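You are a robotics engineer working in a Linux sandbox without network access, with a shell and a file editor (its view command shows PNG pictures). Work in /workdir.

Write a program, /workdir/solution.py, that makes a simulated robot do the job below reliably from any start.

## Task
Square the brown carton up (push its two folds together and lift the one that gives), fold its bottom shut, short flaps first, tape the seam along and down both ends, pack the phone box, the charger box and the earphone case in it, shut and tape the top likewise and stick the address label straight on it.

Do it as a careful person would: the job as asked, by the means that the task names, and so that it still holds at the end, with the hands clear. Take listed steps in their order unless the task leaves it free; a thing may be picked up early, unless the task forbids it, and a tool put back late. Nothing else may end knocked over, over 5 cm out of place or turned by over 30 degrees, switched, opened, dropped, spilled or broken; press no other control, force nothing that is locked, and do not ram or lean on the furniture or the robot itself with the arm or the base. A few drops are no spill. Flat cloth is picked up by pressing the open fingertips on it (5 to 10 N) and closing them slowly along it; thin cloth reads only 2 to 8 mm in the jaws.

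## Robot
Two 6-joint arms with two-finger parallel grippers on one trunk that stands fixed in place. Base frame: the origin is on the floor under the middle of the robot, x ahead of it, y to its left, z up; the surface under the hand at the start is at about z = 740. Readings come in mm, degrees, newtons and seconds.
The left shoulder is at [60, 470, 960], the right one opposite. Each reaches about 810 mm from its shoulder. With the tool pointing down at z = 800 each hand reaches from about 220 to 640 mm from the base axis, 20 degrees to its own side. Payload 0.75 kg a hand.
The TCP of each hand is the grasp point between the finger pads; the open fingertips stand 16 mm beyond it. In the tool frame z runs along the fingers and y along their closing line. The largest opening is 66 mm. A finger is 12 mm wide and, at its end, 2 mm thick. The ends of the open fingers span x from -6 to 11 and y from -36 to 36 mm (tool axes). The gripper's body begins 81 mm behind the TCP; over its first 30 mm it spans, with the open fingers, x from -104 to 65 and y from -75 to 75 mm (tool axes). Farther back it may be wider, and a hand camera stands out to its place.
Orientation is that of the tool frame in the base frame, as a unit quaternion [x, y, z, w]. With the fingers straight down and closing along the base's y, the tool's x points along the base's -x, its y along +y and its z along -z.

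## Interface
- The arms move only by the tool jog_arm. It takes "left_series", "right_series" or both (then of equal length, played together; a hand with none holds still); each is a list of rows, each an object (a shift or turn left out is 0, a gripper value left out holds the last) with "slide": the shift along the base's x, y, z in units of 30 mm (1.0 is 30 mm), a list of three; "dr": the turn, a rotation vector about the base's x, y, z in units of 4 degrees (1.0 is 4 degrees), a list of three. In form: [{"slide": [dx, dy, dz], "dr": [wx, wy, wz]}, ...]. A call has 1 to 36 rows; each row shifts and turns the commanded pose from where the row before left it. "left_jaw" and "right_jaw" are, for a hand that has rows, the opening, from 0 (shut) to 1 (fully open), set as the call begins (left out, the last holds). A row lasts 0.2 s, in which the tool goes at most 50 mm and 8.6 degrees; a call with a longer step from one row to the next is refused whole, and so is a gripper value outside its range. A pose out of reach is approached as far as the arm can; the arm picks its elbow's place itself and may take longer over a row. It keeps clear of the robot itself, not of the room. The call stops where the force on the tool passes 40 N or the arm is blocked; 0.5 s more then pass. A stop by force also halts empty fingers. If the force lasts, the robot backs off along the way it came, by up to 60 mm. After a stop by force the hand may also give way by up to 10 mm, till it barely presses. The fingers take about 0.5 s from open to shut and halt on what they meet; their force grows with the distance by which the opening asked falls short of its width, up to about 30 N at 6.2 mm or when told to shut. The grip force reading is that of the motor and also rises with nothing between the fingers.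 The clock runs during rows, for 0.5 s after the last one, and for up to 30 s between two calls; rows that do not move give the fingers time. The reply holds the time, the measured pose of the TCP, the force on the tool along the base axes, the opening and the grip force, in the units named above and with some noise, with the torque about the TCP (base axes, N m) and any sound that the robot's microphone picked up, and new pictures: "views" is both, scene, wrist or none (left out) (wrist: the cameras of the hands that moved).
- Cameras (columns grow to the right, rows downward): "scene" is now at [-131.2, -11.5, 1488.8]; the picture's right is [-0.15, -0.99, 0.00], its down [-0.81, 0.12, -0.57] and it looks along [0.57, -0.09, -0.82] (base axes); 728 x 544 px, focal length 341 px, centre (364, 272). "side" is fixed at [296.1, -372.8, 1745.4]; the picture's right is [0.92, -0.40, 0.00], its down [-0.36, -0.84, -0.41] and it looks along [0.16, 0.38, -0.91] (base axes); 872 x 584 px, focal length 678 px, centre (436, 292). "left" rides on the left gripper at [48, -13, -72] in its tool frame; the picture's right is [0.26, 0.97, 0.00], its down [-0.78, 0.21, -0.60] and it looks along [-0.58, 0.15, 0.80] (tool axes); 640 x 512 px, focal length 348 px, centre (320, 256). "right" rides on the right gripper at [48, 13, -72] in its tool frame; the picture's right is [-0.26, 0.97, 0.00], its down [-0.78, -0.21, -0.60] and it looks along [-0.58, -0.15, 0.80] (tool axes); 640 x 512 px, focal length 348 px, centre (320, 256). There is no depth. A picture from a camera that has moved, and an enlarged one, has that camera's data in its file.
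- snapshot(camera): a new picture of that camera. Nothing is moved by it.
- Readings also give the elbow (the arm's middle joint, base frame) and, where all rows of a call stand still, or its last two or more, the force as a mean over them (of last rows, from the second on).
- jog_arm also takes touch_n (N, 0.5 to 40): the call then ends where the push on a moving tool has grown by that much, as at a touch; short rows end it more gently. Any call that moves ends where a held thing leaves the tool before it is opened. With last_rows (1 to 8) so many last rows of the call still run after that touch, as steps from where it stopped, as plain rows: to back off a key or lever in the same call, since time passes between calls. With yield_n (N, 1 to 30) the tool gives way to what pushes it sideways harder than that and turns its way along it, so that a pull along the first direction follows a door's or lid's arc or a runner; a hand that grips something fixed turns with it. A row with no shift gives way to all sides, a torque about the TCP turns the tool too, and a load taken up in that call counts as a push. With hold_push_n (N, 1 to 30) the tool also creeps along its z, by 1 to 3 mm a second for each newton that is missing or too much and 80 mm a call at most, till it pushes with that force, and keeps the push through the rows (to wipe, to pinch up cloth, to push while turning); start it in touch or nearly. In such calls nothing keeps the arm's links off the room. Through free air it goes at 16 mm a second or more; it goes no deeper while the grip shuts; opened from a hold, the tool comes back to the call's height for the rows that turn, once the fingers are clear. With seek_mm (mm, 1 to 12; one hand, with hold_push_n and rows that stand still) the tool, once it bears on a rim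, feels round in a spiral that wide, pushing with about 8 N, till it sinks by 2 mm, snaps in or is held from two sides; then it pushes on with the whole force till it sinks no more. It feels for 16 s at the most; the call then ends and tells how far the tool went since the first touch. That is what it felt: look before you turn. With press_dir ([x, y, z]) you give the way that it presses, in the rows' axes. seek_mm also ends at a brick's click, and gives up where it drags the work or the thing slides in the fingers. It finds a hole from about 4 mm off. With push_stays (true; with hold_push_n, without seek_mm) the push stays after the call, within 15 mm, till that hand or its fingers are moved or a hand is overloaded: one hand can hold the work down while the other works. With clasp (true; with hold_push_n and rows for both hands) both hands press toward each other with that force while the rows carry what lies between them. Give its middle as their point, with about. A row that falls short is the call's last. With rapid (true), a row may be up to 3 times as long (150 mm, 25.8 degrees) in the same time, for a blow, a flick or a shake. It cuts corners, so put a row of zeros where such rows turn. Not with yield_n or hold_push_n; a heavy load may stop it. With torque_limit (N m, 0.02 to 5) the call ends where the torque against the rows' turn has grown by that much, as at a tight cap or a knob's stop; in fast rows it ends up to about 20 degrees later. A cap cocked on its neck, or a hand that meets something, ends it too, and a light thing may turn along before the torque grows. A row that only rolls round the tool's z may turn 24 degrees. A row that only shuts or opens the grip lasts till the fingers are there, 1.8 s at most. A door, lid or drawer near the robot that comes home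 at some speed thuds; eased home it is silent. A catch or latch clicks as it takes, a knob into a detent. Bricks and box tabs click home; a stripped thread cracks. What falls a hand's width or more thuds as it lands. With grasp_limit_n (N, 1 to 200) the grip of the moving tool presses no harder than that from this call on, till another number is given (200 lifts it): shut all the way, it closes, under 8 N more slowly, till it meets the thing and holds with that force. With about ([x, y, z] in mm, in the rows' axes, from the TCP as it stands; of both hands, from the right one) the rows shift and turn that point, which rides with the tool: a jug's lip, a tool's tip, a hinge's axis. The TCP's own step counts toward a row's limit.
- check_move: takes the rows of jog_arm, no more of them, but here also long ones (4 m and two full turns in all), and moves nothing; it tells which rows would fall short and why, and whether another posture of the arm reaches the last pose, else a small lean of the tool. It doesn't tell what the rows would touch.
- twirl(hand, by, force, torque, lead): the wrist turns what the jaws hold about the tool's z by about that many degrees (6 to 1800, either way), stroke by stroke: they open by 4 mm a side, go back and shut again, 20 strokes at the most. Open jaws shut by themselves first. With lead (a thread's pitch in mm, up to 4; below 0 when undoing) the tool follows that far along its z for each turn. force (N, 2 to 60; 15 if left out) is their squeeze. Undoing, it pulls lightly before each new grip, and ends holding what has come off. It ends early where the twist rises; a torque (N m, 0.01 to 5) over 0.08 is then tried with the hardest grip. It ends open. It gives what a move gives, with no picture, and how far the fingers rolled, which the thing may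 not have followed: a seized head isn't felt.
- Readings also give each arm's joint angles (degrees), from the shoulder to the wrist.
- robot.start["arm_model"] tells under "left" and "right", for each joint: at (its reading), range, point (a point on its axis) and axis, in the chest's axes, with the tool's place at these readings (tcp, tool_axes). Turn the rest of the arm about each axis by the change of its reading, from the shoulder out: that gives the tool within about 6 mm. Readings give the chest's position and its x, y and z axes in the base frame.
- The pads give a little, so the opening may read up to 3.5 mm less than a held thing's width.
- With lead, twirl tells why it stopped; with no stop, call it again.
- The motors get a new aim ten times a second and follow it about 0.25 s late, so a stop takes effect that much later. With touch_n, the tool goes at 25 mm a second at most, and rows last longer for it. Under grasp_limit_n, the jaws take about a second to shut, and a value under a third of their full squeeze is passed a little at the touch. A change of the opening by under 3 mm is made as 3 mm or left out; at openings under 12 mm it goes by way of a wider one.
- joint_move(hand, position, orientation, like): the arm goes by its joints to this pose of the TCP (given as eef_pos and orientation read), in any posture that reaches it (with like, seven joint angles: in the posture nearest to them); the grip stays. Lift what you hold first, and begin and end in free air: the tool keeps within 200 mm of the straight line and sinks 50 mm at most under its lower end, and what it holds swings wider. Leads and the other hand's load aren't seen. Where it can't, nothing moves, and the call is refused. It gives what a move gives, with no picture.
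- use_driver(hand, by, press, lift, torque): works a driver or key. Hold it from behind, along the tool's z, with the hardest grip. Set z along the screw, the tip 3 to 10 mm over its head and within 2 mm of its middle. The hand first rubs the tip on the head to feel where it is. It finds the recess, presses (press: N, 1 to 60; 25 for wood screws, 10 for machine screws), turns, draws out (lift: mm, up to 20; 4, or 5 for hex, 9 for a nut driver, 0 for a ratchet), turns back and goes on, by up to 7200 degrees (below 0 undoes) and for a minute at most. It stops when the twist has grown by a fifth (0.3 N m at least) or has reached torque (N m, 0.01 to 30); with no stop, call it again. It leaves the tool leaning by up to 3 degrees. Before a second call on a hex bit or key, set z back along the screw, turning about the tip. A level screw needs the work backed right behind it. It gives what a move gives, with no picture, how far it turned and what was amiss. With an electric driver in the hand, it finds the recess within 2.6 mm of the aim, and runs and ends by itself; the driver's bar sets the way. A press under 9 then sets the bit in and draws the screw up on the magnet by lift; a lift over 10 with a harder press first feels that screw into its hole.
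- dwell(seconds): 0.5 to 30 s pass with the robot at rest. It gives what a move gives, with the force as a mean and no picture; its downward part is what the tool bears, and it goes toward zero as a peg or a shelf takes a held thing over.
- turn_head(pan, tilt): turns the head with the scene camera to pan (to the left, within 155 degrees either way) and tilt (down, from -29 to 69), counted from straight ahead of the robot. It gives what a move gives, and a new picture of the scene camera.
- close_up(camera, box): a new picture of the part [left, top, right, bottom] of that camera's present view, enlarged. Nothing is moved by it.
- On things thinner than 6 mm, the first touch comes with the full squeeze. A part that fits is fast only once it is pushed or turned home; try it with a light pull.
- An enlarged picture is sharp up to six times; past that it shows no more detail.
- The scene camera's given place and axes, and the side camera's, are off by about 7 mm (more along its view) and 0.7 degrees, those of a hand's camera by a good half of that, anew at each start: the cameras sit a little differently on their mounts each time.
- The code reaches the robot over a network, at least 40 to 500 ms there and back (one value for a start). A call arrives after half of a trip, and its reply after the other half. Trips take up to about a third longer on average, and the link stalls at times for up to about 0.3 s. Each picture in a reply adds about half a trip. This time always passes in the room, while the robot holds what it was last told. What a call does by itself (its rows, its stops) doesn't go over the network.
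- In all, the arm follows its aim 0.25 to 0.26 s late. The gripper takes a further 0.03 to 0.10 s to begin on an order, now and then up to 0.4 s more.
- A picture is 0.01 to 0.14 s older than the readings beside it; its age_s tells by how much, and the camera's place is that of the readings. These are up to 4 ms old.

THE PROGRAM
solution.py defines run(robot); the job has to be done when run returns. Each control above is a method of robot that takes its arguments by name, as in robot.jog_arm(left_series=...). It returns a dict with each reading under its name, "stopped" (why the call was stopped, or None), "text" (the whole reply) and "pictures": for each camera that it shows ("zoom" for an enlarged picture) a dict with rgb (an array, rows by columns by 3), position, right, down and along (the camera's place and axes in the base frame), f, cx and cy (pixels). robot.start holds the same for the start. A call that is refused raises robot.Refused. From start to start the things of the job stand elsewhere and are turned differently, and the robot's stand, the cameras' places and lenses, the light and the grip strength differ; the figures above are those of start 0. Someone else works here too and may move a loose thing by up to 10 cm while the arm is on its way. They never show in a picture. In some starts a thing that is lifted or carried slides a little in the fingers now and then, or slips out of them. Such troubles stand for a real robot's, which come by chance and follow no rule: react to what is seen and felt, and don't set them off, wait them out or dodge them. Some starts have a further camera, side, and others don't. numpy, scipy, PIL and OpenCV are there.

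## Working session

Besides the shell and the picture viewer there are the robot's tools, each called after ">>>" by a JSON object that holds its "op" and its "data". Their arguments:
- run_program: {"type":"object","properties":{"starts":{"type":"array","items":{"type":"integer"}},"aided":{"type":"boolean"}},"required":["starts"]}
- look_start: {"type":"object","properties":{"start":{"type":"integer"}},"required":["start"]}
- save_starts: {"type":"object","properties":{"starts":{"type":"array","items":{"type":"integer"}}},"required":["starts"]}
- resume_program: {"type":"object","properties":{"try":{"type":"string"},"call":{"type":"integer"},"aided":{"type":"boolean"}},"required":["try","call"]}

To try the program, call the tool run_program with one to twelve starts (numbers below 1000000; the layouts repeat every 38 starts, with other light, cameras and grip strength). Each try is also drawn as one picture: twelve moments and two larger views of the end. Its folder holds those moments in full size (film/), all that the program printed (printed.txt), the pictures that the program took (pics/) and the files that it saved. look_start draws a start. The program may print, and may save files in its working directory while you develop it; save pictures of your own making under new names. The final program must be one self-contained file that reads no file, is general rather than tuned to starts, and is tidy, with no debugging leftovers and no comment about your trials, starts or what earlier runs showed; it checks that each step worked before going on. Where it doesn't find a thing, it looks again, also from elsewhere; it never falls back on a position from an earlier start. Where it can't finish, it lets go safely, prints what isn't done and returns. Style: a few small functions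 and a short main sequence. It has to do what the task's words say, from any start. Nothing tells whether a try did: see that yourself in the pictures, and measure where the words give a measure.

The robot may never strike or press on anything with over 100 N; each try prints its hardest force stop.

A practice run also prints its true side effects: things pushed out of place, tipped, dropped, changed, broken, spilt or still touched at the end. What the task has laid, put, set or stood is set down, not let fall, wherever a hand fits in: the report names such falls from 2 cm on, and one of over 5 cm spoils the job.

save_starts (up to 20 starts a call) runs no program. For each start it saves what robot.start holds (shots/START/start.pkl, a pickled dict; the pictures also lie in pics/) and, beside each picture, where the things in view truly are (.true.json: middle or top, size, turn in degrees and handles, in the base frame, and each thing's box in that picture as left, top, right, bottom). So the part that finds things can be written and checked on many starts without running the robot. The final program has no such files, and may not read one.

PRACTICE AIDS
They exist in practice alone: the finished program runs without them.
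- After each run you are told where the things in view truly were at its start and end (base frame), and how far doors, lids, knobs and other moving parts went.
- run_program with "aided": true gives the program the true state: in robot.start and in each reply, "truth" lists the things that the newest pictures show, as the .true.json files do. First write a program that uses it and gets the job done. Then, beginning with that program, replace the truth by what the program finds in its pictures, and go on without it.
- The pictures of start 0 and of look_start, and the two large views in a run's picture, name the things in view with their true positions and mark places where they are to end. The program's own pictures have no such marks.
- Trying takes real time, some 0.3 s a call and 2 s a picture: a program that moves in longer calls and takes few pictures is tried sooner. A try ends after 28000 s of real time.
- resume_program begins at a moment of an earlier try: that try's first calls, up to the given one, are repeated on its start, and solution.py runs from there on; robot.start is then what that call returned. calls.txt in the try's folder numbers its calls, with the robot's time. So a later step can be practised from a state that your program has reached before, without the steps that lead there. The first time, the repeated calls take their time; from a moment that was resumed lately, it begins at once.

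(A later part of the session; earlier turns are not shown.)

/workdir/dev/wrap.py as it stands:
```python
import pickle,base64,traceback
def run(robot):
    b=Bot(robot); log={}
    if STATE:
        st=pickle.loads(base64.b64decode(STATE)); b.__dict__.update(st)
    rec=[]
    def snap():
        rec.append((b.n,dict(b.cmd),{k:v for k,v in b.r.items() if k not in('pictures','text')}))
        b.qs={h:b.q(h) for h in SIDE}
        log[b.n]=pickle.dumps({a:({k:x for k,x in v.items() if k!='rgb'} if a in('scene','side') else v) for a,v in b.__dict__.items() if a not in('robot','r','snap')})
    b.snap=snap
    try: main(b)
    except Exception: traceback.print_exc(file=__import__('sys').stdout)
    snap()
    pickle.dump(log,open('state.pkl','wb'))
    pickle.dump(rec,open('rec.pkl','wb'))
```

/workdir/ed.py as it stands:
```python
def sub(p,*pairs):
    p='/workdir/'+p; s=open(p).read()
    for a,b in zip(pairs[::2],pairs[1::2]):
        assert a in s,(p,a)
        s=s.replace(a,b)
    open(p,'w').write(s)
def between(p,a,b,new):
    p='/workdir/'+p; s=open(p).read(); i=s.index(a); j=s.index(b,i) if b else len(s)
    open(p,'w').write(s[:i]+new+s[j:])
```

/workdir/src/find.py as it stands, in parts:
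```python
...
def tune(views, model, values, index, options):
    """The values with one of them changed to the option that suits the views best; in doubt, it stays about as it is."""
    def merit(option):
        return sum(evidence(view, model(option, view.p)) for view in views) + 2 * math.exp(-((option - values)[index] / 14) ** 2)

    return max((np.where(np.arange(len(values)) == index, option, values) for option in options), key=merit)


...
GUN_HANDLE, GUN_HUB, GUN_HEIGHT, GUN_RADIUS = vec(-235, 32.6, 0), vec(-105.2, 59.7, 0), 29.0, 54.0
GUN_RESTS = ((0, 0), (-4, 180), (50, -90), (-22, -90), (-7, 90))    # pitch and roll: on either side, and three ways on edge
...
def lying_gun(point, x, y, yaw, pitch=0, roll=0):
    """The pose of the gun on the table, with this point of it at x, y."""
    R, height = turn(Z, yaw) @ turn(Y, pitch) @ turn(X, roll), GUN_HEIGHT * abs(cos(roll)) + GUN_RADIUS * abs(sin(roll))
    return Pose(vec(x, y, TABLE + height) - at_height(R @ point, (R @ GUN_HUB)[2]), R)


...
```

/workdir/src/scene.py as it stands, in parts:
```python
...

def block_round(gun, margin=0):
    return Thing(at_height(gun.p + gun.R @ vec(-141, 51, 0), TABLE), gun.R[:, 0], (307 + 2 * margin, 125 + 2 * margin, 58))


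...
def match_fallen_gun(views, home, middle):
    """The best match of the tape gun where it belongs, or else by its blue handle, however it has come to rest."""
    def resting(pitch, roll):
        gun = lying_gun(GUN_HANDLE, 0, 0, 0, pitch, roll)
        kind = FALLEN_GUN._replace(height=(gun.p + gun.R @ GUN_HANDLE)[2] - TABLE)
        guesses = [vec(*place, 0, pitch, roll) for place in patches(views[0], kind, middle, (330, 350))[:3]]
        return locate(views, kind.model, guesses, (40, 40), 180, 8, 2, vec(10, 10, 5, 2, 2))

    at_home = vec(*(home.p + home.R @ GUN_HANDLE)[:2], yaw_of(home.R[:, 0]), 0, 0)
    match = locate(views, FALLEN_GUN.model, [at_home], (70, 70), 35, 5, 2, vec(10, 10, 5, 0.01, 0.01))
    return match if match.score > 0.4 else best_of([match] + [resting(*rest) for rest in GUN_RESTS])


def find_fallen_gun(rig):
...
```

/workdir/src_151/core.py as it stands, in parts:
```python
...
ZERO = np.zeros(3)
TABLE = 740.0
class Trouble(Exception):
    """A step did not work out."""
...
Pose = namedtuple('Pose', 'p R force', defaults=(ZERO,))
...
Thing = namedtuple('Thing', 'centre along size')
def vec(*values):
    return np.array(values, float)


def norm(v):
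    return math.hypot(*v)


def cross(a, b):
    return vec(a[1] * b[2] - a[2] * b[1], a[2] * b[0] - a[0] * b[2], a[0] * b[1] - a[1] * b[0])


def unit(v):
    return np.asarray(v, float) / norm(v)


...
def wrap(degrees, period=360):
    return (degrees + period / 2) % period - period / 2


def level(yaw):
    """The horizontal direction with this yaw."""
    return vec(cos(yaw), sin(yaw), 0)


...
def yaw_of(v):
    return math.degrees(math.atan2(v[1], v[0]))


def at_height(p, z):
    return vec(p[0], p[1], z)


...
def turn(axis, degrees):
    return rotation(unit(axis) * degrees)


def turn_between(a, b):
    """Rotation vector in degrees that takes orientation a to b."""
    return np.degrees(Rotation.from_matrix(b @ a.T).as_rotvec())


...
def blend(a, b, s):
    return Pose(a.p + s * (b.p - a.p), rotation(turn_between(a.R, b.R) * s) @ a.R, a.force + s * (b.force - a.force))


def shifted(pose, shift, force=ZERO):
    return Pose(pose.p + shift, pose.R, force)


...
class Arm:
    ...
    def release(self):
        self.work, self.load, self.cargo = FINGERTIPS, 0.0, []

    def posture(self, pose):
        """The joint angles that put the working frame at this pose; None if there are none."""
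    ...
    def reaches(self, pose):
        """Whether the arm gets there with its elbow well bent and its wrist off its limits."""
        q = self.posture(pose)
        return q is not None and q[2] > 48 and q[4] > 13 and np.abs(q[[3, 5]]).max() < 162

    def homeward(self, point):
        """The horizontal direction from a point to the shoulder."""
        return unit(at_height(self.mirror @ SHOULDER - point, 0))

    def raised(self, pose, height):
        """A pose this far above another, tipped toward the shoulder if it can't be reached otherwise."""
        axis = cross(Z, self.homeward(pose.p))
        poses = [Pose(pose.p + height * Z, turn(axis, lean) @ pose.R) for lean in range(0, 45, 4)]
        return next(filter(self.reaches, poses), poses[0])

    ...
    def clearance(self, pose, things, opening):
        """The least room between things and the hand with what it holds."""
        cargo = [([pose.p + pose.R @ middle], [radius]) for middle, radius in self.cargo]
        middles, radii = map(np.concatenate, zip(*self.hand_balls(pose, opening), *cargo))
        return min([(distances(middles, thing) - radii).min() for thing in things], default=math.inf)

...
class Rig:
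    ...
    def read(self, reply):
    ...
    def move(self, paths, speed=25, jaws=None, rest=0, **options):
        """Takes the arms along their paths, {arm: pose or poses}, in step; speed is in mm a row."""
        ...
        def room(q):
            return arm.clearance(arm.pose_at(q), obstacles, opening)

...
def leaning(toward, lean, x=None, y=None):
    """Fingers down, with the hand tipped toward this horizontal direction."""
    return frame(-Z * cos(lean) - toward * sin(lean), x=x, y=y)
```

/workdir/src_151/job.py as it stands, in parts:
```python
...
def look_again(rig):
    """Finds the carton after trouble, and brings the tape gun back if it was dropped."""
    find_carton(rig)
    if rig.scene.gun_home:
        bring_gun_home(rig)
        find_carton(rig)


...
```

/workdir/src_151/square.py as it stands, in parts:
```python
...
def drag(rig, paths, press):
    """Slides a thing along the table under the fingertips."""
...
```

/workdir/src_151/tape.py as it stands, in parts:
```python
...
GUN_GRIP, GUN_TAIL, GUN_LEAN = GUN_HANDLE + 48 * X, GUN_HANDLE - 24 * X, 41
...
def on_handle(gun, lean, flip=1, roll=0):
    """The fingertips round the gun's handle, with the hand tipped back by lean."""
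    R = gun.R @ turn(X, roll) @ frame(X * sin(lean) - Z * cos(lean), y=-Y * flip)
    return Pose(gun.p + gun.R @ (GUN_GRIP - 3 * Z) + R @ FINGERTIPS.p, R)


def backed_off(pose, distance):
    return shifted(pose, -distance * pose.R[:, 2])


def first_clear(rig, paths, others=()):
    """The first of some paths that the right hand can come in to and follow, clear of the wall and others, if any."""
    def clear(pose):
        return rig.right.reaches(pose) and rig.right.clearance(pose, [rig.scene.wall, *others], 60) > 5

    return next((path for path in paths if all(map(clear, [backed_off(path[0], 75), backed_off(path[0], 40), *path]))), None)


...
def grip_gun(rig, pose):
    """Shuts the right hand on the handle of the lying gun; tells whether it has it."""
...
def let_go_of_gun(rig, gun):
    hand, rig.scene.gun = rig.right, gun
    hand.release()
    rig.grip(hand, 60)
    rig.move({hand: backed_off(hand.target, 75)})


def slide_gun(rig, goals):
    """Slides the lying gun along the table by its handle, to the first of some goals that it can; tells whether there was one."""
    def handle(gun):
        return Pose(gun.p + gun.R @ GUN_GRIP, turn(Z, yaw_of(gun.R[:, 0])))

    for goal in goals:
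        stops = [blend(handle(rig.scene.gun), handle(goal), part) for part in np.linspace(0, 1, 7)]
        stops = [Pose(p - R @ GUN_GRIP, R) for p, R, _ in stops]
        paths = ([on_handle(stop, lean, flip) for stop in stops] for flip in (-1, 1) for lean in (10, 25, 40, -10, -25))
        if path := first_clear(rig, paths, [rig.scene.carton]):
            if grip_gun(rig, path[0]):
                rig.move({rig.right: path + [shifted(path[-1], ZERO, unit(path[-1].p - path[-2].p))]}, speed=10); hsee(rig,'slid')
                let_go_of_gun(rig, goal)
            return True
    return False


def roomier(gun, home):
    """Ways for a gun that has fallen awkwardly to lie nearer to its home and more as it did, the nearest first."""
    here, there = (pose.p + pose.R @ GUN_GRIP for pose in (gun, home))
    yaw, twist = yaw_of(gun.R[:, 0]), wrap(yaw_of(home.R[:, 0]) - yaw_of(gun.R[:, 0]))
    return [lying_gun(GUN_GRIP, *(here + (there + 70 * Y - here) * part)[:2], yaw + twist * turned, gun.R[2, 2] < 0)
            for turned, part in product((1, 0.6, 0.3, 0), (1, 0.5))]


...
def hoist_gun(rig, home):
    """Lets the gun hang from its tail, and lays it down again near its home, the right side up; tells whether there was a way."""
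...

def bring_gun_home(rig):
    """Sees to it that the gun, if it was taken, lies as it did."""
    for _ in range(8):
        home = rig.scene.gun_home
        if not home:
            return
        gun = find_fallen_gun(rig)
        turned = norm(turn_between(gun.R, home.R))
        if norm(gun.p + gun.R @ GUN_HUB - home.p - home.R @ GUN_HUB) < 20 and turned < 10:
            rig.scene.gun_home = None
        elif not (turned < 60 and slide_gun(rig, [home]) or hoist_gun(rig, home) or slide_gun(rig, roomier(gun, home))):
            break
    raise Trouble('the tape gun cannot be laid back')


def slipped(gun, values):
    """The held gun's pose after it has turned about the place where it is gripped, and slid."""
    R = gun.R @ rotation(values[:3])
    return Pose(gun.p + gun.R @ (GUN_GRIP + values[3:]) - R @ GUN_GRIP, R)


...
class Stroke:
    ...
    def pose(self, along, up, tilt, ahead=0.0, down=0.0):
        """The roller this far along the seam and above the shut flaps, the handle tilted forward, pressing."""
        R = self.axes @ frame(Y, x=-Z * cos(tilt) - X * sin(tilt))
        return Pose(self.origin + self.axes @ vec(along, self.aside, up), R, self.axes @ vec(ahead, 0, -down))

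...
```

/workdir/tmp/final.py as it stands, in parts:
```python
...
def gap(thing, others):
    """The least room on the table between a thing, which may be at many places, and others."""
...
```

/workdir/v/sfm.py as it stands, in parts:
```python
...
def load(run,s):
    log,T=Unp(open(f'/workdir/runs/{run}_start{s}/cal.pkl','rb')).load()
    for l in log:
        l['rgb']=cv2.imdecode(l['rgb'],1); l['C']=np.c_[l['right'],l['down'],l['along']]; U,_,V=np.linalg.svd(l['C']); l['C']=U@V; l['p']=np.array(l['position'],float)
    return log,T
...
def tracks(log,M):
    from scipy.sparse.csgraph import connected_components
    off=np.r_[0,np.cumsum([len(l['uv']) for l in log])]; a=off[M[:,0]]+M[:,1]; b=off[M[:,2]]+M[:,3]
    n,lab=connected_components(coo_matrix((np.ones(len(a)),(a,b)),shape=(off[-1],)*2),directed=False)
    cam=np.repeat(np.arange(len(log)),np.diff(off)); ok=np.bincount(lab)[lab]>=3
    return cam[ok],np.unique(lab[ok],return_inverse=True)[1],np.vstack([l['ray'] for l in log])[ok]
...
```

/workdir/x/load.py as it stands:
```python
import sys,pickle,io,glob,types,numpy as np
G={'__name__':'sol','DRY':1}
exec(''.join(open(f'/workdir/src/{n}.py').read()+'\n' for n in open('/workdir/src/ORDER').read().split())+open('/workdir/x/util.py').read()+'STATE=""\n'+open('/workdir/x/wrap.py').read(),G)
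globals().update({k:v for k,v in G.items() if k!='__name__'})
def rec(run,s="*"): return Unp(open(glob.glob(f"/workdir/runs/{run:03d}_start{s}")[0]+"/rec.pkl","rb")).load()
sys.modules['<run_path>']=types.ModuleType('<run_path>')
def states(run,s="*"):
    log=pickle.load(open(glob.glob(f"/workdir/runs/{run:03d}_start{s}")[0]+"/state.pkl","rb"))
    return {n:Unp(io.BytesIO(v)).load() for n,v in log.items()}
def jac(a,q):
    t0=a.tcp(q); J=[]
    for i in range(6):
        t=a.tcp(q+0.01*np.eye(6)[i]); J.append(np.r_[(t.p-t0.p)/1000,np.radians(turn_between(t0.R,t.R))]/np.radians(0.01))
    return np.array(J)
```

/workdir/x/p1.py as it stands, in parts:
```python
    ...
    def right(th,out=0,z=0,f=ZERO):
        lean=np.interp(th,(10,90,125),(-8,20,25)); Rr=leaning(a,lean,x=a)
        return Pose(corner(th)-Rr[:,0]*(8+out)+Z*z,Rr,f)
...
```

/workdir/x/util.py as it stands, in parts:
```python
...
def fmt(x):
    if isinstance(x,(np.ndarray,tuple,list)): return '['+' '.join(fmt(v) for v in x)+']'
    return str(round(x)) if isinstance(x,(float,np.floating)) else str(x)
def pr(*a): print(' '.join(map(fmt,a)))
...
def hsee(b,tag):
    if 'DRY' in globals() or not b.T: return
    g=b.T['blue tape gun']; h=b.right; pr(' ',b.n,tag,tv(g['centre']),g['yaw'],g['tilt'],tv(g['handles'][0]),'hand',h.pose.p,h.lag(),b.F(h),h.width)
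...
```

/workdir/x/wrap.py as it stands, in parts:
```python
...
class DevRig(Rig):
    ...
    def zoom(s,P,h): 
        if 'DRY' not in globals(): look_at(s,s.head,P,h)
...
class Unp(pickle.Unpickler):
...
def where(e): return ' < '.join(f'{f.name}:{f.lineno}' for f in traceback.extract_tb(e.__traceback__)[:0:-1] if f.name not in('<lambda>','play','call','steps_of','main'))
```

View /workdir/tmp/a.png

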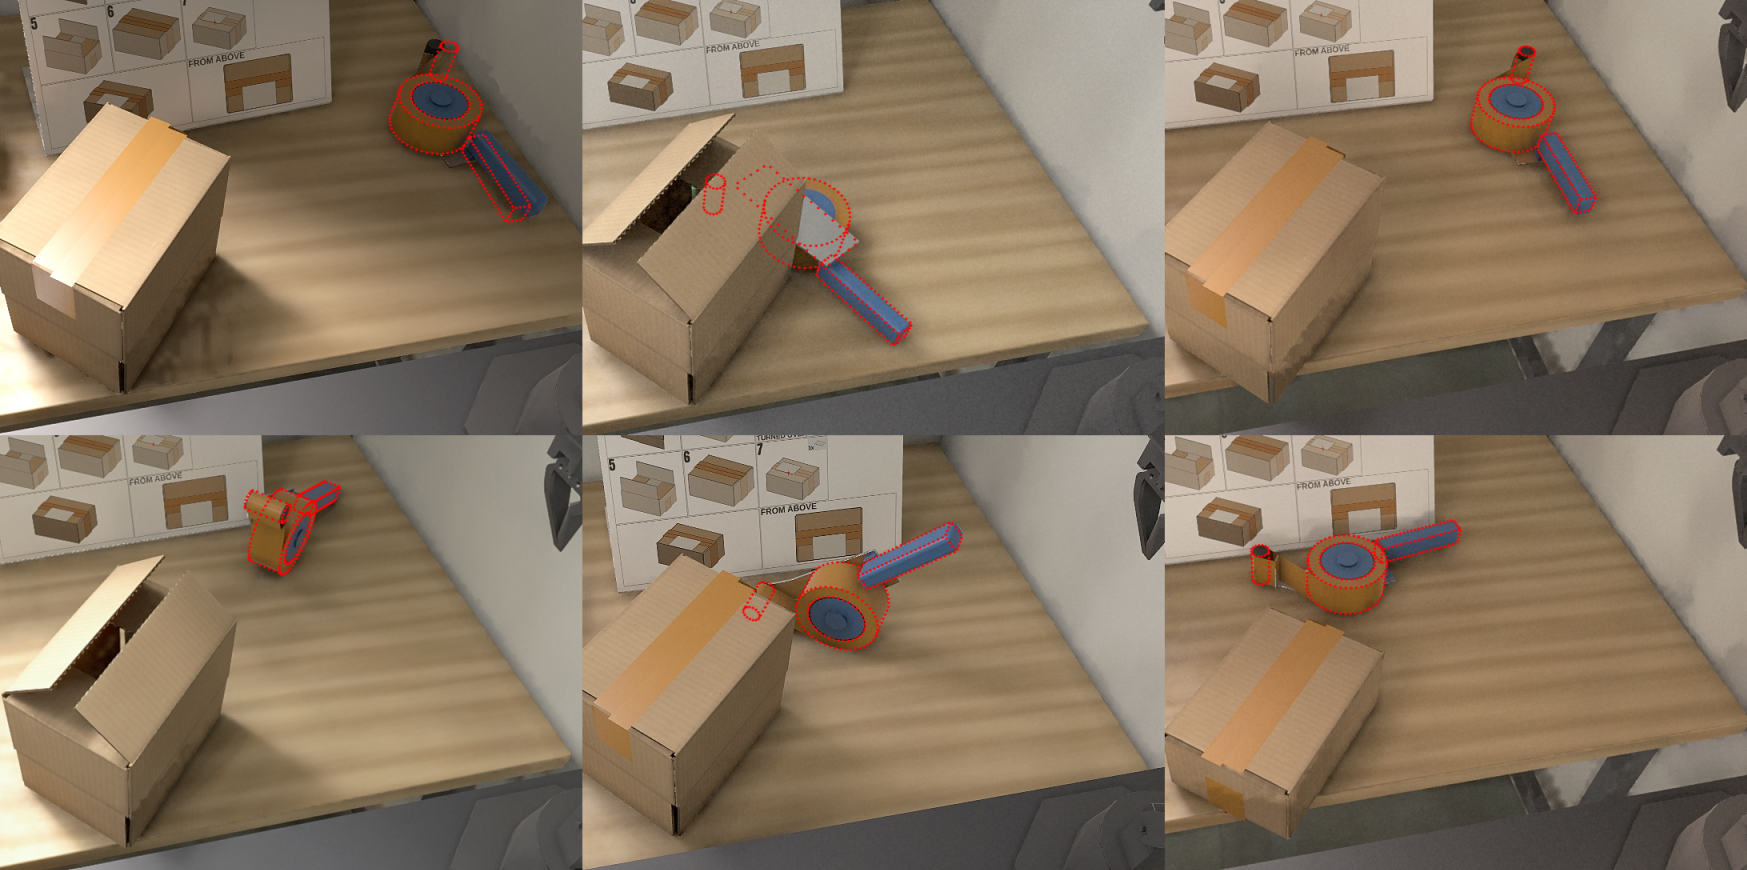

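```bash
cd /workdir && cat > tmp/e.py <<'EOF'
from ed import *
sub('src/scene.py','match.score > 0.4 else','match.score > 0.33 else',
'''def block_round(gun, margin=0):
    return Thing(at_height(gun.p + gun.R @ vec(-141, 51, 0), TABLE), gun.R[:, 0], (307 + 2 * margin, 125 + 2 * margin, 58))
''','''def lies_flat(gun):
    return abs(gun.R[2, 2]) > 0.95


def block_round(gun, margin=0):
    size = (307 + 2 * margin, 125 + 2 * margin, 58 if lies_flat(gun) else 230)
    return Thing(at_height(gun.p + gun.R @ vec(-141, 51, 0), TABLE), level(yaw_of(gun.R[:, 0])), size)
''')
sub('src/tape.py',
'''        paths = ([on_handle(stop, lean, flip) for stop in stops] for flip in (-1, 1) for lean in (10, 25, 40, -10, -25))
        if path := first_clear(rig, paths, [rig.scene.carton]):
''','''        rooms = [[gap(block_round(stop), [other]) for stop in stops] for other in (rig.scene.carton, rig.scene.placard)]
        paths = ([on_handle(stop, lean, flip) for stop in stops] for flip in (-1, 1) for lean in (10, 25, 40, -10, -25))
        unhindered = all(min(room) > min(0, room[0], room[-1]) - 12 for room in rooms)
        if path := unhindered and first_clear(rig, paths, [rig.scene.carton]):
''',
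'''    def handle(gun):
        return Pose(gun.p + gun.R @ GUN_GRIP, turn(Z, yaw_of(gun.R[:, 0])))

    for goal in goals:
        stops = [blend(handle(rig.scene.gun), handle(goal), part) for part in np.linspace(0, 1, 7)]
        stops = [Pose(p - R @ GUN_GRIP, R) for p, R, _ in stops]
''','''    def handle(gun):
        return Pose(at_height(gun.p + gun.R @ GUN_GRIP, TABLE + GUN_HEIGHT), turn(Z, yaw_of(gun.R[:, 0])))

    for goal in goals:
        stops = [blend(handle(rig.scene.gun), handle(goal), part) for part in np.linspace(0, 1, 7)]
        stops = [Pose(p - R @ GUN_GRIP, R) for p, R, _ in stops]
''' if 0 else '''    def handle(gun):
        return Pose(gun.p + gun.R @ GUN_GRIP, turn(Z, yaw_of(gun.R[:, 0])))

    for goal in goals:
        stops = [blend(handle(rig.scene.gun), handle(goal), part) for part in np.linspace(0, 1, 7)]
        stops = [Pose(p - R @ GUN_GRIP, R) for p, R, _ in stops]
''',
'yaw + twist * turned, gun.R[2, 2] < 0)','yaw + twist * turned, *rest)',
'''    yaw, twist = yaw_of(gun.R[:, 0]), wrap(yaw_of(home.R[:, 0]) - yaw_of(gun.R[:, 0]))
''','''    yaw, twist, rest = yaw_of(gun.R[:, 0]), wrap(yaw_of(home.R[:, 0]) - yaw_of(gun.R[:, 0])), GUN_RESTS[int(gun.R[2, 2] < 0)]
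''')
between('src/tape.py','def bring_gun_home(rig):','def slipped(','''def nudges(scene):
    """Fingertip strokes (from, to, press) that tip the gun over from its edge, or else draw it by its roll into the open."""
    def room_after_fall(way):
        R = turn(cross(Z, way), 90) @ gun.R
        fallen = Pose(hub + way * (GUN_RADIUS + GUN_HEIGHT) - R @ GUN_HUB, R)
        return min(0, gap(block_round(fallen), [scene.carton, scene.placard, scene.wall])) + 15 * R[2, 2]

    gun, home = scene.gun, scene.gun_home
    hub, across = at_height(gun.p + gun.R @ GUN_HUB, TABLE), level(yaw_of(gun.R[:, 0]) + 90)
    if not lies_flat(gun):
        return [(hub + height * Z - way * back, hub + height * Z + way * 45, 0)
                for way in sorted((across, -across), key=room_after_fall, reverse=True)
                for height, back in product((85, 98), (60, 80, 100))]
    top, way = hub + 2 * GUN_HEIGHT * Z, at_height(home.p + home.R @ GUN_HUB + vec(-60, 60, 0), TABLE) - hub
    return [(top, top + way * part, 9) for part in (1, 0.6, 0.3) if norm(way * part) > 30]


def nudge_gun(rig):
    """Shifts a gun that can't be gripped as it is; tells whether there was a way."""
    def clear(poses, things):
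        return all(hand.reaches(pose) and hand.clearance(pose, things, 0) > 3 for pose in poses)

    hand, scene, gun = rig.right, rig.scene, rig.scene.gun
    parts = [(gun.p + gun.R @ point, radius) for point, radius in ((ZERO, 16), (GUN_HUB, 54), (GUN_GRIP, 25), (GUN_TAIL, 35))]
    parts = [Thing(at_height(p, TABLE), block_round(gun).along, (2 * radius, 62, p[2] + radius - TABLE)) for p, radius in parts]
    for (start, end, press), lean, twist in product(nudges(scene), (20, 35, 48, 5), (0, 60, -60)):
        toward = hand.homeward(start)
        path = [Pose(p, leaning(toward, lean, x=turn(Z, twist) @ toward)) for p in np.linspace(start, end, 6)]
        if (clear(path, [scene.carton, scene.placard, scene.wall])
                and clear([hand.raised(path[0], height) for height in (0, 30, 60, 100)], [] if press else parts)):
            drag(rig, {hand: path}, press); hsee(rig,'nudged')
            return True
    return False


def bring_gun_home(rig):
    """Sees to it that the gun, if it was taken, lies as it did."""
    def shift_by_handle():
        return turned < 60 and slide_gun(rig, [home]) or hoist_gun(rig, home) or slide_gun(rig, roomier(gun, home))

    for _ in range(10):
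        home = rig.scene.gun_home
        if not home:
            return
        gun = find_fallen_gun(rig)
        turned = norm(turn_between(gun.R, home.R))
        if norm(gun.p + gun.R @ GUN_HUB - home.p - home.R @ GUN_HUB) < 20 and turned < 10:
            rig.scene.gun_home = None
        elif not (lies_flat(gun) and shift_by_handle() or nudge_gun(rig)):
            break
    raise Trouble('the tape gun cannot be laid back')


''')
EOF
PYTHONPATH=. python3 tmp/e.py
cat > x/g1.py <<'EOF'
def main(b):
    if 'DRY' in globals(): return
    look_again(b)
    pr('home',b.scene.gun_home)
    b.zoom(vec(520,-390,TABLE),420)
EOF
./mk.py 152_190:284 x/g1.py; cat dry.py | head -60
```

```text
dry 25 ok 284
runs/152_start190 284
#!/usr/bin/env python3
"""kinematic dry run of solution.py (ideal arms, ideal perception): dry.py [layouts]"""
import sys,io,contextlib,pickle,os,traceback
os.chdir('/workdir'); sys.path.insert(0,'.'); from tab import truth
G={'__name__':'sol','DRY':True}; exec(compile(open('solution.py').read(),'solution.py','exec'),G); globals().update({k:v for k,v in G.items() if k[0]!='_'})
exec(open('x/fake.py').read())
play=Rig.play; warn={}
def fake(s,tracks,jaws=None,**k):
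    for arm,t in tracks.items():
        Q=np.array([q for q,f in t])
        if Q[:,4].min()<11 or Q[:,2].min()<44 or abs(Q[:,[3,5]]).max()>163:
            f=sys._getframe()
            while f.f_code.co_name in('fake','play','move','swing','reach','grip','settle','feel','retire','go','roll','leave'): f=f.f_back
            warn.setdefault(f'{arm.name[0]} {f.f_code.co_name}',f'{Q[:,2].min():.0f}/{Q[:,4].min():.0f}/{abs(Q[:,[3,5]]).max():.0f}')
    if s.right in tracks and s.scene.gun_home or s.scene.gun:
        a=s.right; r=min([a.clearance(a.pose_at(q),[s.scene.wall],a.width) for q,f in tracks.get(a,[])[::2]],default=99)
        if r<4:
            f=sys._getframe()
            while f.f_code.co_name in('fake','play','move','swing','reach','grip','settle','feel','go','roll','leave'): f=f.f_back
            warn.setdefault(f'WALL {f.f_code.co_name}',round(r))
    play(s,tracks,jaws,**k)
    for arm in s.arms: arm.joints=arm.goal
    for arm,w in (jaws or {}).items():
        arm.width=min(w,66); f=sys._getframe()
        while f and f.f_code.co_name not in('take','grip_gun','take_gun','take_label'): f=f.f_back
        if f and not w: arm.width=f.f_locals['grip'].good.size[1] if f.f_code.co_name=='take' else 21 if 'gun' in f.f_code.co_name else 0
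Rig.play=fake
for n in map(int,sys.argv[1:] or [25]):
    d=pickle.load(open(f'shots/{n}/start.pkl','rb')); T={k.replace('brown carton ',''):v for k,v in truth(n).items()}; warn.clear()
    if 'back wall' not in T: c=T['brown carton']; T['back wall']={'axis':level(c['yaw']-90),'centre':tv(c['centre'])+150*level(c['yaw'])}
    g=pickle.load(open('tmp/guns.pkl','rb'))[n]; T['blue tape gun']=g
    if 'GUN' in os.environ:
        u=np.random.default_rng(n+int(os.environ['GUN'])).uniform(-1,1,3); T['blue tape gun']={'centre':g['centre']+vec(15*u[0],6*u[1],0),'yaw':g['yaw']+3*u[2]}
    W.clear(); W['n']=n; W['scene']=true_scene(T); W['scene'].side=g['side']; W['scene'].back={3:612,6:624,13:632,31:630,33:620,5:660,7:660}.get(n,696); W['rng']=np.random.default_rng([n,int(os.environ.get('FUZZ',0))])
    class Fake:
        class Refused(Exception): pass
        start=d
        def __getattr__(s,n): return lambda **k: dict(stopped=None,text='',pictures=dict(d['pictures'],zoom=d['pictures']['scene']))
    try: run(Fake()); r='ok'
    except Exception as e: r=repr(e)+' '+' < '.join(f'{f.name}:{f.lineno}' for f in traceback.extract_tb(e.__traceback__)[:2:-1] if f.name not in('<lambda>','steps_of'))
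    print('dry',n,r,DEV[0].n,*[f'({k} {v})' for k,v in warn.items()],flush=True)
```

```bash
cd /workdir && cat > tmp/o3.py <<'EOF'
exec(open('/workdir/x/load.py').read())
import time
def setup(run,s,n):
    log=pickle.load(open(f'/workdir/runs/{run}_start{s}/state.pkl','rb')); n=max(k for k in log if k<=n)
    b=DevRig.__new__(DevRig); b.__dict__.update(Unp(io.BytesIO(log[n])).load()); b.log={}; b.rec=[]; return b
acts=[]
class W: gun=None
def fplay(s,tracks,jaws=None,**k):
    for a,t in tracks.items(): a.goal=a.joints=t[-1][0]; a.force=t[-1][1]
    for a,w in (jaws or {}).items(): a.width=w or 21
DevRig.play=fplay
def ffind(rig): rig.scene.gun=W.gun; return W.gun
G['find_fallen_gun']=ffind
old=G['let_go_of_gun']
def lg(rig,gun):
    acts.append(sys._getframe(1).f_code.co_name[:5]); W.gun=gun; old(rig,gun)
G['let_go_of_gun']=lg
odrag=G['drag']
def fdrag(rig,paths,press):
    odrag(rig,paths,press); p=paths[rig.right]; d=p[-1].p-p[0].p; g=W.gun
    if press: W.gun=shifted(g,d); acts.append('draw')
    else:
        way=unit(d); R=turn(cross(Z,way),90)@g.R; hub=g.p+g.R@GUN_HUB+way*83
        W.gun=lying_gun(GUN_HUB,*hub[:2],yaw_of(R[:,0]),*GUN_RESTS[int(R[2,2]<0)]); acts.append('tip')
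G['drag']=fdrag
def trial(b,gun,home):
    W.gun=gun; acts.clear(); b.scene.gun_home=home; b.right.release()
    try: bring_gun_home(b); ok=True
    except Trouble as e: ok=False; acts.append(str(e)[-28:])
    return ok
if __name__=='__main__':
  for s,n,v in (('190',284,(732,-482,135,-22,-90)),('196',298,(453,-373,53,50,-90)),('204',600,(653,-366,100,0,0))):
    b=setup(152,s,n); home=b.scene.gun_home; print(s,'back',b.scene.back,'side',b.scene.side,'edge',b.scene.edge,'home',home.p+home.R@GUN_HUB)
    t=time.time(); print(trial(b,lying_gun(GUN_HANDLE,*v),home),acts,round(time.time()-t))
    rng=np.random.default_rng(1); k=0
    while k<int(sys.argv[1]):
        v=(rng.uniform(350,680),rng.uniform(-560,-200),rng.uniform(-180,180),*GUN_RESTS[rng.choice(5,p=(.3,.3,.15,.15,.1))]); g=lying_gun(GUN_HUB,*v)
        B=block_round(g,-12); B=B if lies_flat(g) else B._replace(size=(260,40,1))
        if gap(B,[b.scene.carton,b.scene.placard,b.scene.wall])<0 or (g.p+g.R@GUN_TAIL)[0]<b.scene.edge-40: continue
        k+=1; t=time.time(); ok=trial(b,g,home)
        e=W.gun; print('  ',ok,fmt(np.array(v)),acts,round(time.time()-t),'' if ok else fmt([e.p+e.R@GUN_HUB,yaw_of(e.R[:,0]),e.R[2,2]]),flush=True)
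EOF
timeout 550 python3 tmp/o3.py 14
```

```text
190 back 728.0 side -644.0 edge 242.0 home [ 560.9 -446.9  769. ]
True ['tip', 'hoist', 'slide'] 1
   False [519 -218 -128 -7 90] ['tape gun cannot be laid back'] 0 [[519 -218 794] -128 0]
   True [453 -408 118 -4 180] ['hoist', 'slide'] 0 
   True [598 -459 -5 -7 90] ['tip', 'slide'] 0 
   True [556 -280 41 -7 90] ['tip', 'slide'] 0 
   True [363 -370 -15 0 0] ['slide'] 0 
   True [562 -253 33 0 0] ['slide'] 0 
   True [627 -377 4 -22 -90] ['tip', 'slide'] 0 
   True [626 -459 -103 50 -90] ['tip', 'draw', 'hoist', 'slide'] 1 
   True [572 -229 118 -22 -90] ['tip', 'draw', 'draw', 'hoist', 'slide'] 1 
   True [568 -472 97 0 0] ['slide', 'slide'] 0 
   True [474 -446 69 0 0] ['slide'] 0 
   True [385 -332 -43 50 -90] ['tip', 'slide'] 0 
   True [566 -405 132 50 -90] ['tip', 'hoist', 'slide'] 0 
   True [679 -472 -88 0 0] ['draw', 'slide', 'slide'] 1 
196 back 632.0 side -632.0 edge 234.0 home [ 460.1 -437.1  769. ]
True ['tip', 'slide', 'slide'] 1
   True [453 -408 118 -4 180] ['hoist', 'slide'] 0 
   True [363 -370 -15 0 0] ['slide'] 0 
   True [474 -446 69 0 0] ['hoist', 'slide'] 0 
   True [385 -332 -43 50 -90] ['tip', 'slide'] 0 
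   True [474 -408 59 -4 180] ['hoist', 'slide'] 0 
   True [544 -258 82 -4 180] ['hoist', 'slide'] 0 
   True [444 -447 -67 -4 180] ['hoist', 'slide'] 0 
   True [547 -230 68 -4 180] ['slide', 'hoist', 'slide'] 1 
   False [447 -255 -135 50 -90] ['tape gun cannot be laid back'] 0 [[447 -255 794] -135 0]
   True [412 -419 -97 -22 -90] ['tip', 'slide', 'slide'] 0 
   False [479 -209 45 50 -90] ['tape gun cannot be laid back'] 0 [[479 -209 794] 45 0]
   True [522 -449 -38 -7 90] ['tip', 'hoist', 'slide'] 0 
   True [356 -382 170 0 0] ['hoist', 'slide'] 0 
   True [356 -451 180 0 0] ['hoist', 'slide'] 0 
204 back 700.0 side -692.0 edge 278.0 home [ 608.  -503.7  769. ]
True ['draw', 'hoist', 'slide'] 0
   False [519 -218 -128 -7 90] ['tip', 'tape gun cannot be laid back'] 0 [[454 -167 769] -135 -1]
   True [453 -408 118 -4 180] ['hoist', 'slide'] 0 
   True [598 -459 -5 -7 90] ['tip', 'slide'] 0 
   True [556 -280 41 -7 90] ['tip', 'slide'] 0 
   True [562 -253 33 0 0] ['slide'] 0 
   True [440 -557 52 50 -90] ['tip', 'hoist', 'slide'] 0 
   False [626 -459 -103 50 -90] ['tip', 'tape gun cannot be laid back'] 0 [[707 -477 769] -153 -1]
   True [572 -229 118 -22 -90] ['tip', 'draw', 'hoist', 'slide'] 0 
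   True [568 -472 97 0 0] ['slide', 'slide'] 0 
   True [474 -446 69 0 0] ['hoist', 'slide'] 0 
   True [481 -558 -86 -4 180] ['hoist', 'slide'] 0 
   True [385 -332 -43 50 -90] ['tip', 'slide'] 0 
   True [566 -405 132 50 -90] ['tip', 'hoist', 'slide'] 0 
   True [474 -408 59 -4 180] ['hoist', 'slide'] 0 
```

```bash
cd /workdir && cat > tmp/e.py <<'EOF'
from ed import *
sub('src/tape.py','''    def room_after_fall(way):
''','''    def merit(way):
''','''        return min(0, gap(block_round(fallen), [scene.carton, scene.placard, scene.wall])) + 15 * R[2, 2]
''','''        return min(0, gap(block_round(fallen), [scene.carton, scene.placard, scene.wall])) + 15 * R[2, 2] - 20 * way[0]
''','key=room_after_fall','key=merit')
EOF
PYTHONPATH=. python3 tmp/e.py; ./mk.py 152_190:284 x/g1.py
```

```text
dry 25 ok 284
runs/152_start190 284
```

>>> {"op": "resume_program", "data": {"try": "152_start190", "call": 284, "aided": true}}

```text
start 190: the program ran to its end; ended at 757 s after 22 calls; force stops 0; side effects: none; picture: runs/153_start190/film.png
truly, at the start (base frame, mm): phone box middle [328.0, 123.0, 757.0], turned -90.0 degrees; brown carton inside top [450.0, -99.0, 818.0], turned -128.0 degrees; charger box middle [413.0, 190.0, 757.0], turned -1.0 degrees; earphone case middle [442.0, 81.0, 752.0], turned -47.0 degrees; address label middle [587.0, 176.0, 815.0], turned -54.0 degrees; brown carton back bottom flap middle [323.0, -190.0, 751.0], turned to 0.0 degrees (shut 90.0, open 0.0); brown carton front bottom flap middle [415.0, -72.0, 742.0], turned to 0.0 degrees (shut 90.0, open 0.0); brown carton left bottom flap middle [440.0, -47.0, 748.0], turned to 0.0 degrees (shut 90.0, open 0.0); brown carton back wall middle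 [391.0, -243.0, 751.0], turned to 178.0 degrees (shut 90.0, open 0.0); brown carton left wall middle [505.0, -98.0, 748.0], turned to 2.0 degrees (shut 90.0, open 0.0); label feeder middle [608.0, 192.0, 777.0], turned -54.0 degrees; brown carton back top flap middle [459.0, -296.0, 751.0], turned to 0.0 degrees (shut 90.0, open 0.0); yellow test lead middle [325.0, 386.0, 743.0]; white test lead middle [430.0, 389.0, 742.0]; brown carton front top flap middle [551.0, -178.0, 742.0], turned to 0.0 degrees (shut 90.0, open 0.0); brown carton left top flap middle [570.0, -148.0, 748.0], turned to 0.0 degrees (shut 90.0, open 0.0)
truly, at the end (base frame, mm): brown carton middle [420.0, -55.0, 864.0], turned 136.0 degrees; phone box middle [301.0, 158.0, 757.0], turned -90.0 degrees; charger box middle [413.0, 190.0, 757.0], turned -1.0 degrees; earphone case middle [443.0, 78.0, 752.0], turned 92.0 degrees; address label middle [587.0, 176.0, 815.0], turned -54.0 degrees; yellow banana plug middle [303.0, 533.0, 746.0], turned 0.0 degrees; yellow banana plug middle [347.0, 533.0, 746.0], turned 0.0 degrees; white usb plug middle [408.0, 531.0, 744.0], turned 0.0 degrees; yellow test lead middle [325.0, 386.0, 743.0]; white usb plug middle [452.0, 531.0, 744.0], turned 0.0 degrees; white test lead middle [430.0, 389.0, 742.0]; brown carton back bottom flap middle [331.0, -140.0, 935.0], turned to 53.4 degrees (shut 90.0, open 0.0); brown carton back wall middle [310.0, -162.0, 864.0], turned to 92.6 degrees (shut 90.0, open 0.0); blue tape gun middle [618.0, -558.0, 789.0], turned -162.0 degrees; brown carton left bottom flap middle [420.0, -158.0, 907.0], turned to 92.1 degrees (shut 90.0, open 0.0); brown carton left wall middle [446.0, -186.0, 864.0], turned to 87.4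 degrees (shut 90.0, open 0.0)
truly, parts that move: brown carton back bottom flap turns from 90 (shut) to 0 (open) degrees: 0 at the start, -21.8 to 90.5 on the way, 53.4 at the end; brown carton front bottom flap turns from 90 (shut) to 0 (open) degrees: 0 at the start, -7.7 to 90.4 on the way, 53.2 at the end; brown carton left bottom flap turns from 90 (shut) to 0 (open) degrees: 0 at the start, 0 to 151.8 on the way, 92.1 at the end; brown carton back wall turns from 90 (shut) to 0 (open) degrees: 178 at the start, 45 to 178 on the way, 92.6 at the end; brown carton left wall turns from 90 (shut) to 0 (open) degrees: 2 at the start, 2 to 135 on the way, 87.4 at the end; brown carton back top flap turns from 90 (shut) to 0 (open) degrees: 0 at the start, -1.6 to 2.1 on the way, 2 at the end; brown carton front top flap turns from 90 (shut) to 0 (open) degrees: 0 at the start, -0.8 to 9.3 on the way, -0.7 at the end; brown carton left top flap turns from 90 (shut) to 0 (open) degrees: 0 at the start, -1.1 to 0 on the way, -1 at the end
285 box [367 -119] 135 -3 [95 52 96 54] 51 e [-7 -2] -1 th 87 [0 -2 4 1]
286 fallen [729 -513 771] 132 0 [740 -495 772] 134 90
  294 nudged [624 -478 789] 172 90 [717 -491 772] hand [609 -453 925] [-1 6 0] [3 -1 -6] 0
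296 fallen [706 -509 772] 171 0 [717 -491 772] 172 90
  304 nudged [618 -558 789] -162 90 [707 -529 772] hand [574 -538 926] [-4 6 -1] [3 0 -5] 0
306 fallen [694 -545 773] -163 0 [707 -529 772] -162 90
FAIL 306 Trouble('the tape gun cannot be laid back') bring_gun_home:2145 < look_again:2501
  306 end l [281 519 1063] lag [-1 1 -3] [-1 0 1] 66 r [281 -523 1061] lag [-1 3 -1] [6 -1 3] 0
```

```bash
cd /workdir && cat > tmp/e.py <<'EOF'
from ed import *
between('src/tape.py','def nudges(scene):','def bring_gun_home(','''def way_into_the_open(scene):
    """The shift that takes the gun's roll to the free table beside its home."""
    here, there = (pose.p + pose.R @ GUN_HUB for pose in (scene.gun, scene.gun_home))
    return at_height(there + vec(-60, 60, 0) - here, 0)


def lay_gun_over(rig):
    """Slides the gun, which stands on edge, into the open and tips it onto a side; tells whether there was a way."""
    def tipped(pose, angle):
        pivot, R = at_height(gun.p + gun.R @ GUN_HUB, TABLE) + way * GUN_HEIGHT, turn(cross(Z, way), angle)
        return Pose(pivot + shift + R @ (pose.p - pivot), R @ pose.R)

    scene, gun = rig.scene, rig.scene.gun
    grips = [on_handle(levelled(gun), lean, flip) for lean in ((-10, -25) if gun.R[2, 0] < -0.5 else (25, 40)) for flip in (-1, 1)]
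    for side, part, aside in product((-1, 1), (1, 0.5, 0), (40, 0, 80)):
        way = side * level(yaw_of(gun.R[:, 2]))
        shift = part * way_into_the_open(scene) - aside * way
        paths = ([grip] + [tipped(grip, angle) for angle in (0, 14, 28, 42)] for grip in grips)
        if gap(block_round(tipped(gun, 90), -12), [scene.carton, scene.placard, scene.wall]) > 0:
            if path := first_clear(rig, paths, [scene.carton, scene.placard]):
                if grip_gun(rig, path[0]):
                    rig.move({rig.right: path}, speed=10); hsee(rig,'tipped')
                    let_go_of_gun(rig, tipped(gun, 90))
                return True
    return False


def draw_gun(rig):
    """Draws a gun that can't be gripped into the open by the top of its roll; tells whether there was a way."""
    hand, scene = rig.right, rig.scene
    hub, shift = scene.gun.p + scene.gun.R @ GUN_HUB, way_into_the_open(scene)
    top, toward = hub + (hub[2] - TABLE) * Z, hand.homeward(hub)
    paths = ([Pose(p, leaning(toward, lean, x=turn(Z, twist) @ toward)) for p in np.linspace(top, top + shift * part, 6)]
             for part, lean, twist in product((1, 0.5), (20, 35, 48), (0, 60, -60)))
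    if path := norm(shift) > 40 and first_clear(rig, paths, [scene.carton, scene.placard]):
        drag(rig, {hand: path}, 9); hsee(rig,'drawn')
    return bool(path)


''')
sub('src/tape.py','''    def shift_by_handle():
        return turned''','''    def shift_by_handle():
        if not lies_flat(gun):
            return lay_gun_over(rig)
        return turned''','(lies_flat(gun) and shift_by_handle() or nudge_gun(rig))','(shift_by_handle() or draw_gun(rig))',
'''    def handle(gun):
        return Pose(gun.p + gun.R @ GUN_GRIP, turn(Z, yaw_of(gun.R[:, 0])))

    for goal in goals:
        stops = [blend(handle(rig.scene.gun), handle(goal), part) for part in np.linspace(0, 1, 7)]
''','''    def handle(gun):
        return shifted(levelled(gun), levelled(gun).R @ GUN_GRIP)

    for goal in goals:
        stops = [blend(handle(rig.scene.gun), handle(goal), part) for part in np.linspace(0, 1, 7)]
''',
'''def backed_off(pose, distance):''','''def levelled(gun):
    """The gun laid flat and the right side up about the place where it is gripped."""
    R = turn(Z, yaw_of(gun.R[:, 0]))
    return Pose(gun.p + (gun.R - R) @ GUN_GRIP, R)


def backed_off(pose, distance):''')
s=open('/workdir/tmp/o3.py').read()
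s=s.replace("acts.append(sys._getframe(1).f_code.co_name[:5]); W.gun=gun;","acts.append(sys._getframe(1).f_code.co_name[:5]); W.gun=lying_gun(GUN_HUB,*(gun.p+gun.R@GUN_HUB)[:2],yaw_of(gun.R[:,0]),*GUN_RESTS[int(gun.R[2,2]<0)]);")
s=s.replace("(732,-482,135,-22,-90)","(729,-513,132,-22,-90)")
open('/workdir/tmp/o3.py','w').write(s)
EOF
PYTHONPATH=. python3 tmp/e.py; timeout 550 python3 tmp/o3.py 25 | grep -v "True.*\(0 0\]\|180\]\)"
```

```text
190 back 728.0 side -644.0 edge 242.0 home [ 560.9 -446.9  769. ]
False ['draw', 'tape gun cannot be laid back'] 0
   False [519 -218 -128 -7 90] ['tape gun cannot be laid back'] 0 [[519 -218 794] -128 0]
   True [598 -459 -5 -7 90] ['lay_g', 'slide'] 0 
   True [556 -280 41 -7 90] ['lay_g', 'hoist', 'slide'] 1 
   False [627 -377 4 -22 -90] ['draw', 'ot reach [ 426. -397.  776.]'] 0 [[501 -387 794] 4 0]
   True [626 -459 -103 50 -90] ['lay_g', 'hoist', 'slide'] 0 
   True [572 -229 118 -22 -90] ['draw', 'lay_g', 'hoist', 'slide'] 1 
   True [385 -332 -43 50 -90] ['lay_g', 'slide'] 0 
   True [566 -405 132 50 -90] ['lay_g', 'hoist', 'slide'] 1 
   False [447 -255 -135 50 -90] ['tape gun cannot be laid back'] 0 [[447 -255 794] -135 0]
   False [412 -419 -97 -22 -90] ['draw', 'tape gun cannot be laid back'] 0 [[501 -387 794] -97 0]
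   False [479 -209 45 50 -90] ['tape gun cannot be laid back'] 0 [[479 -209 794] 45 0]
   True [522 -449 -38 -7 90] ['lay_g', 'slide'] 0 
196 back 632.0 side -632.0 edge 234.0 home [ 460.1 -437.1  769. ]
True ['lay_g', 'slide', 'slide'] 1
   True [385 -332 -43 50 -90] ['lay_g', 'slide'] 0 
   False [447 -255 -135 50 -90] ['tape gun cannot be laid back'] 0 [[447 -255 794] -135 0]
   False [412 -419 -97 -22 -90] ['draw', 'tape gun cannot be laid back'] 0 [[400 -377 794] -97 0]
   False [479 -209 45 50 -90] ['tape gun cannot be laid back'] 0 [[479 -209 794] 45 0]
   True [522 -449 -38 -7 90] ['lay_g', 'slide'] 0 
   False [535 -420 105 50 -90] ['lay_g', 'ot reach [ 497. -374.  900.]'] 0 [[442 -366 769] 155 1]
   True [555 -470 -36 -7 90] ['lay_g', 'slide'] 0 
204 back 700.0 side -692.0 edge 278.0 home [ 608.  -503.7  769. ]
True ['draw', 'hoist', 'slide'] 1
   False [519 -218 -128 -7 90] ['draw', 'tape gun cannot be laid back'] 0 [[548 -444 794] -128 0]
   True [598 -459 -5 -7 90] ['lay_g', 'slide'] 0 
   True [556 -280 41 -7 90] ['lay_g', 'slide'] 0 
   False [440 -557 52 50 -90] ['lay_g', 'ot reach [ 508. -544.  882.]'] 0 [[497 -502 769] 102 1]
   True [626 -459 -103 50 -90] ['lay_g', 'slide'] 0 
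   False [572 -229 118 -22 -90] ['draw', 'tape gun cannot be laid back'] 0 [[548 -444 794] 118 0]
   True [385 -332 -43 50 -90] ['lay_g', 'slide'] 0 
   False [566 -405 132 50 -90] ['ot reach [ 548. -490.  850.]'] 0 [[566 -405 794] 132 0]
   True [447 -255 -135 50 -90] ['lay_g', 'hoist', 'slide'] 0 
   True [412 -419 -97 -22 -90] ['draw', 'lay_g', 'hoist', 'slide'] 0 
   False [479 -209 45 50 -90] ['lay_g', 'ot reach [ 536. -380.  900.]'] 0 [[515 -329 769] 95 1]
   True [522 -449 -38 -7 90] ['lay_g', 'slide'] 0 
```

```bash
cd /workdir && cat > tmp/e.py <<'EOF'
from ed import *
sub('src/tape.py','''    grips = [on_handle(levelled(gun), lean, flip) for lean in ((-10, -25) if gun.R[2, 0] < -0.5 else (25, 40)) for flip in (-1, 1)]
''','''    tail = levelled(shifted(gun, -55 * gun.R[:, 0]))
    tail = shifted(tail, Z * max(0, TABLE + 25 - tail.p[2]))
    grips = [on_handle(tail, lean, flip) for lean in (10, 25, -5, 40, -20) for flip in (-1, 1)]
''',
'''    def clear(pose):
        return rig.right.reaches(pose) and rig.right.clearance(pose, [rig.scene.wall, *others], 60) > 5

    return next((path for path in paths if all(map(clear, [backed_off(path[0], 75), backed_off(path[0], 40), *path]))), None)
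''','''    def clear(poses):
        return (all(hand.reaches(pose) and hand.clearance(pose, [rig.scene.wall, *others], 60) > 5 for pose in poses)
                and np.abs(np.diff([hand.posture(pose) for pose in poses], axis=0)).max() < 90)

    hand = rig.right
    return next((path for path in paths if clear([backed_off(path[0], 75), backed_off(path[0], 40), *path])), None)
''')
s=open('/workdir/tmp/o3.py').read()
s=s.replace("acts.append(str(e)[-28:])","acts.append(str(e)[-28:]+where(e)[:60])")
open('/workdir/tmp/o3.py','w').write(s)
EOF
PYTHONPATH=. python3 tmp/e.py; timeout 550 python3 tmp/o3.py 40 > tmp/o3.txt; grep -c True tmp/o3.txt; grep -v "^   True" tmp/o3.txt
```

```text
111
190 back 728.0 side -644.0 edge 242.0 home [ 560.9 -446.9  769. ]
True ['draw', 'lay_g', 'hoist', 'slide'] 0
   False [519 -218 -128 -7 90] ['tape gun cannot be laid backbring_gun_home:2161'] 0 [[519 -218 794] -128 0]
   False [626 -459 -103 50 -90] ['draw', 'tape gun cannot be laid backbring_gun_home:2161'] 0 [[501 -387 794] -103 0]
   False [447 -255 -135 50 -90] ['tape gun cannot be laid backbring_gun_home:2161'] 0 [[447 -255 794] -135 0]
   False [412 -419 -97 -22 -90] ['lay_g', 'ot reach [ 530. -294.  819.]solve:215 < move:342 < let_go_of_gun:1988 < lg:16 < lay_gun_'] 0 [[539 -412 769] -75 -1]
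   False [479 -209 45 50 -90] ['tape gun cannot be laid backbring_gun_home:2161'] 0 [[479 -209 794] 45 0]
   False [504 -527 47 50 -90] ['lay_g', 'ot reach [ 520. -489.  932.]solve:215 < move:342 < let_go_of_gun:1988 < lg:16 < lay_gun_'] 0 [[503 -389 769] 97 1]
196 back 632.0 side -632.0 edge 234.0 home [ 460.1 -437.1  769. ]
True ['lay_g', 'slide', 'slide'] 0
   False [447 -255 -135 50 -90] ['tape gun cannot be laid backbring_gun_home:2161'] 0 [[447 -255 794] -135 0]
   False [479 -209 45 50 -90] ['tape gun cannot be laid backbring_gun_home:2161'] 0 [[479 -209 794] 45 0]
   False [535 -420 105 50 -90] ['lay_g', 'ot reach [ 503. -416.  894.]solve:215 < move:342 < let_go_of_gun:1988 < lg:16 < lay_gun_'] 0 [[442 -366 769] 155 1]
   False [588 -418 -76 -7 90] ['draw', 'tape gun cannot be laid backbring_gun_home:2161'] 0 [[400 -377 794] -76 0]
204 back 700.0 side -692.0 edge 278.0 home [ 608.  -503.7  769. ]
True ['draw', 'hoist', 'slide'] 0
   False [572 -229 118 -22 -90] ['draw', 'tape gun cannot be laid backbring_gun_home:2161'] 0 [[548 -444 794] 118 0]
   False [479 -209 45 50 -90] ['lay_g', 'ot reach [ 543. -542.  913.]solve:215 < move:342 < let_go_of_gun:1988 < lg:16 < lay_gun_'] 0 [[550 -446 769] 95 1]
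```

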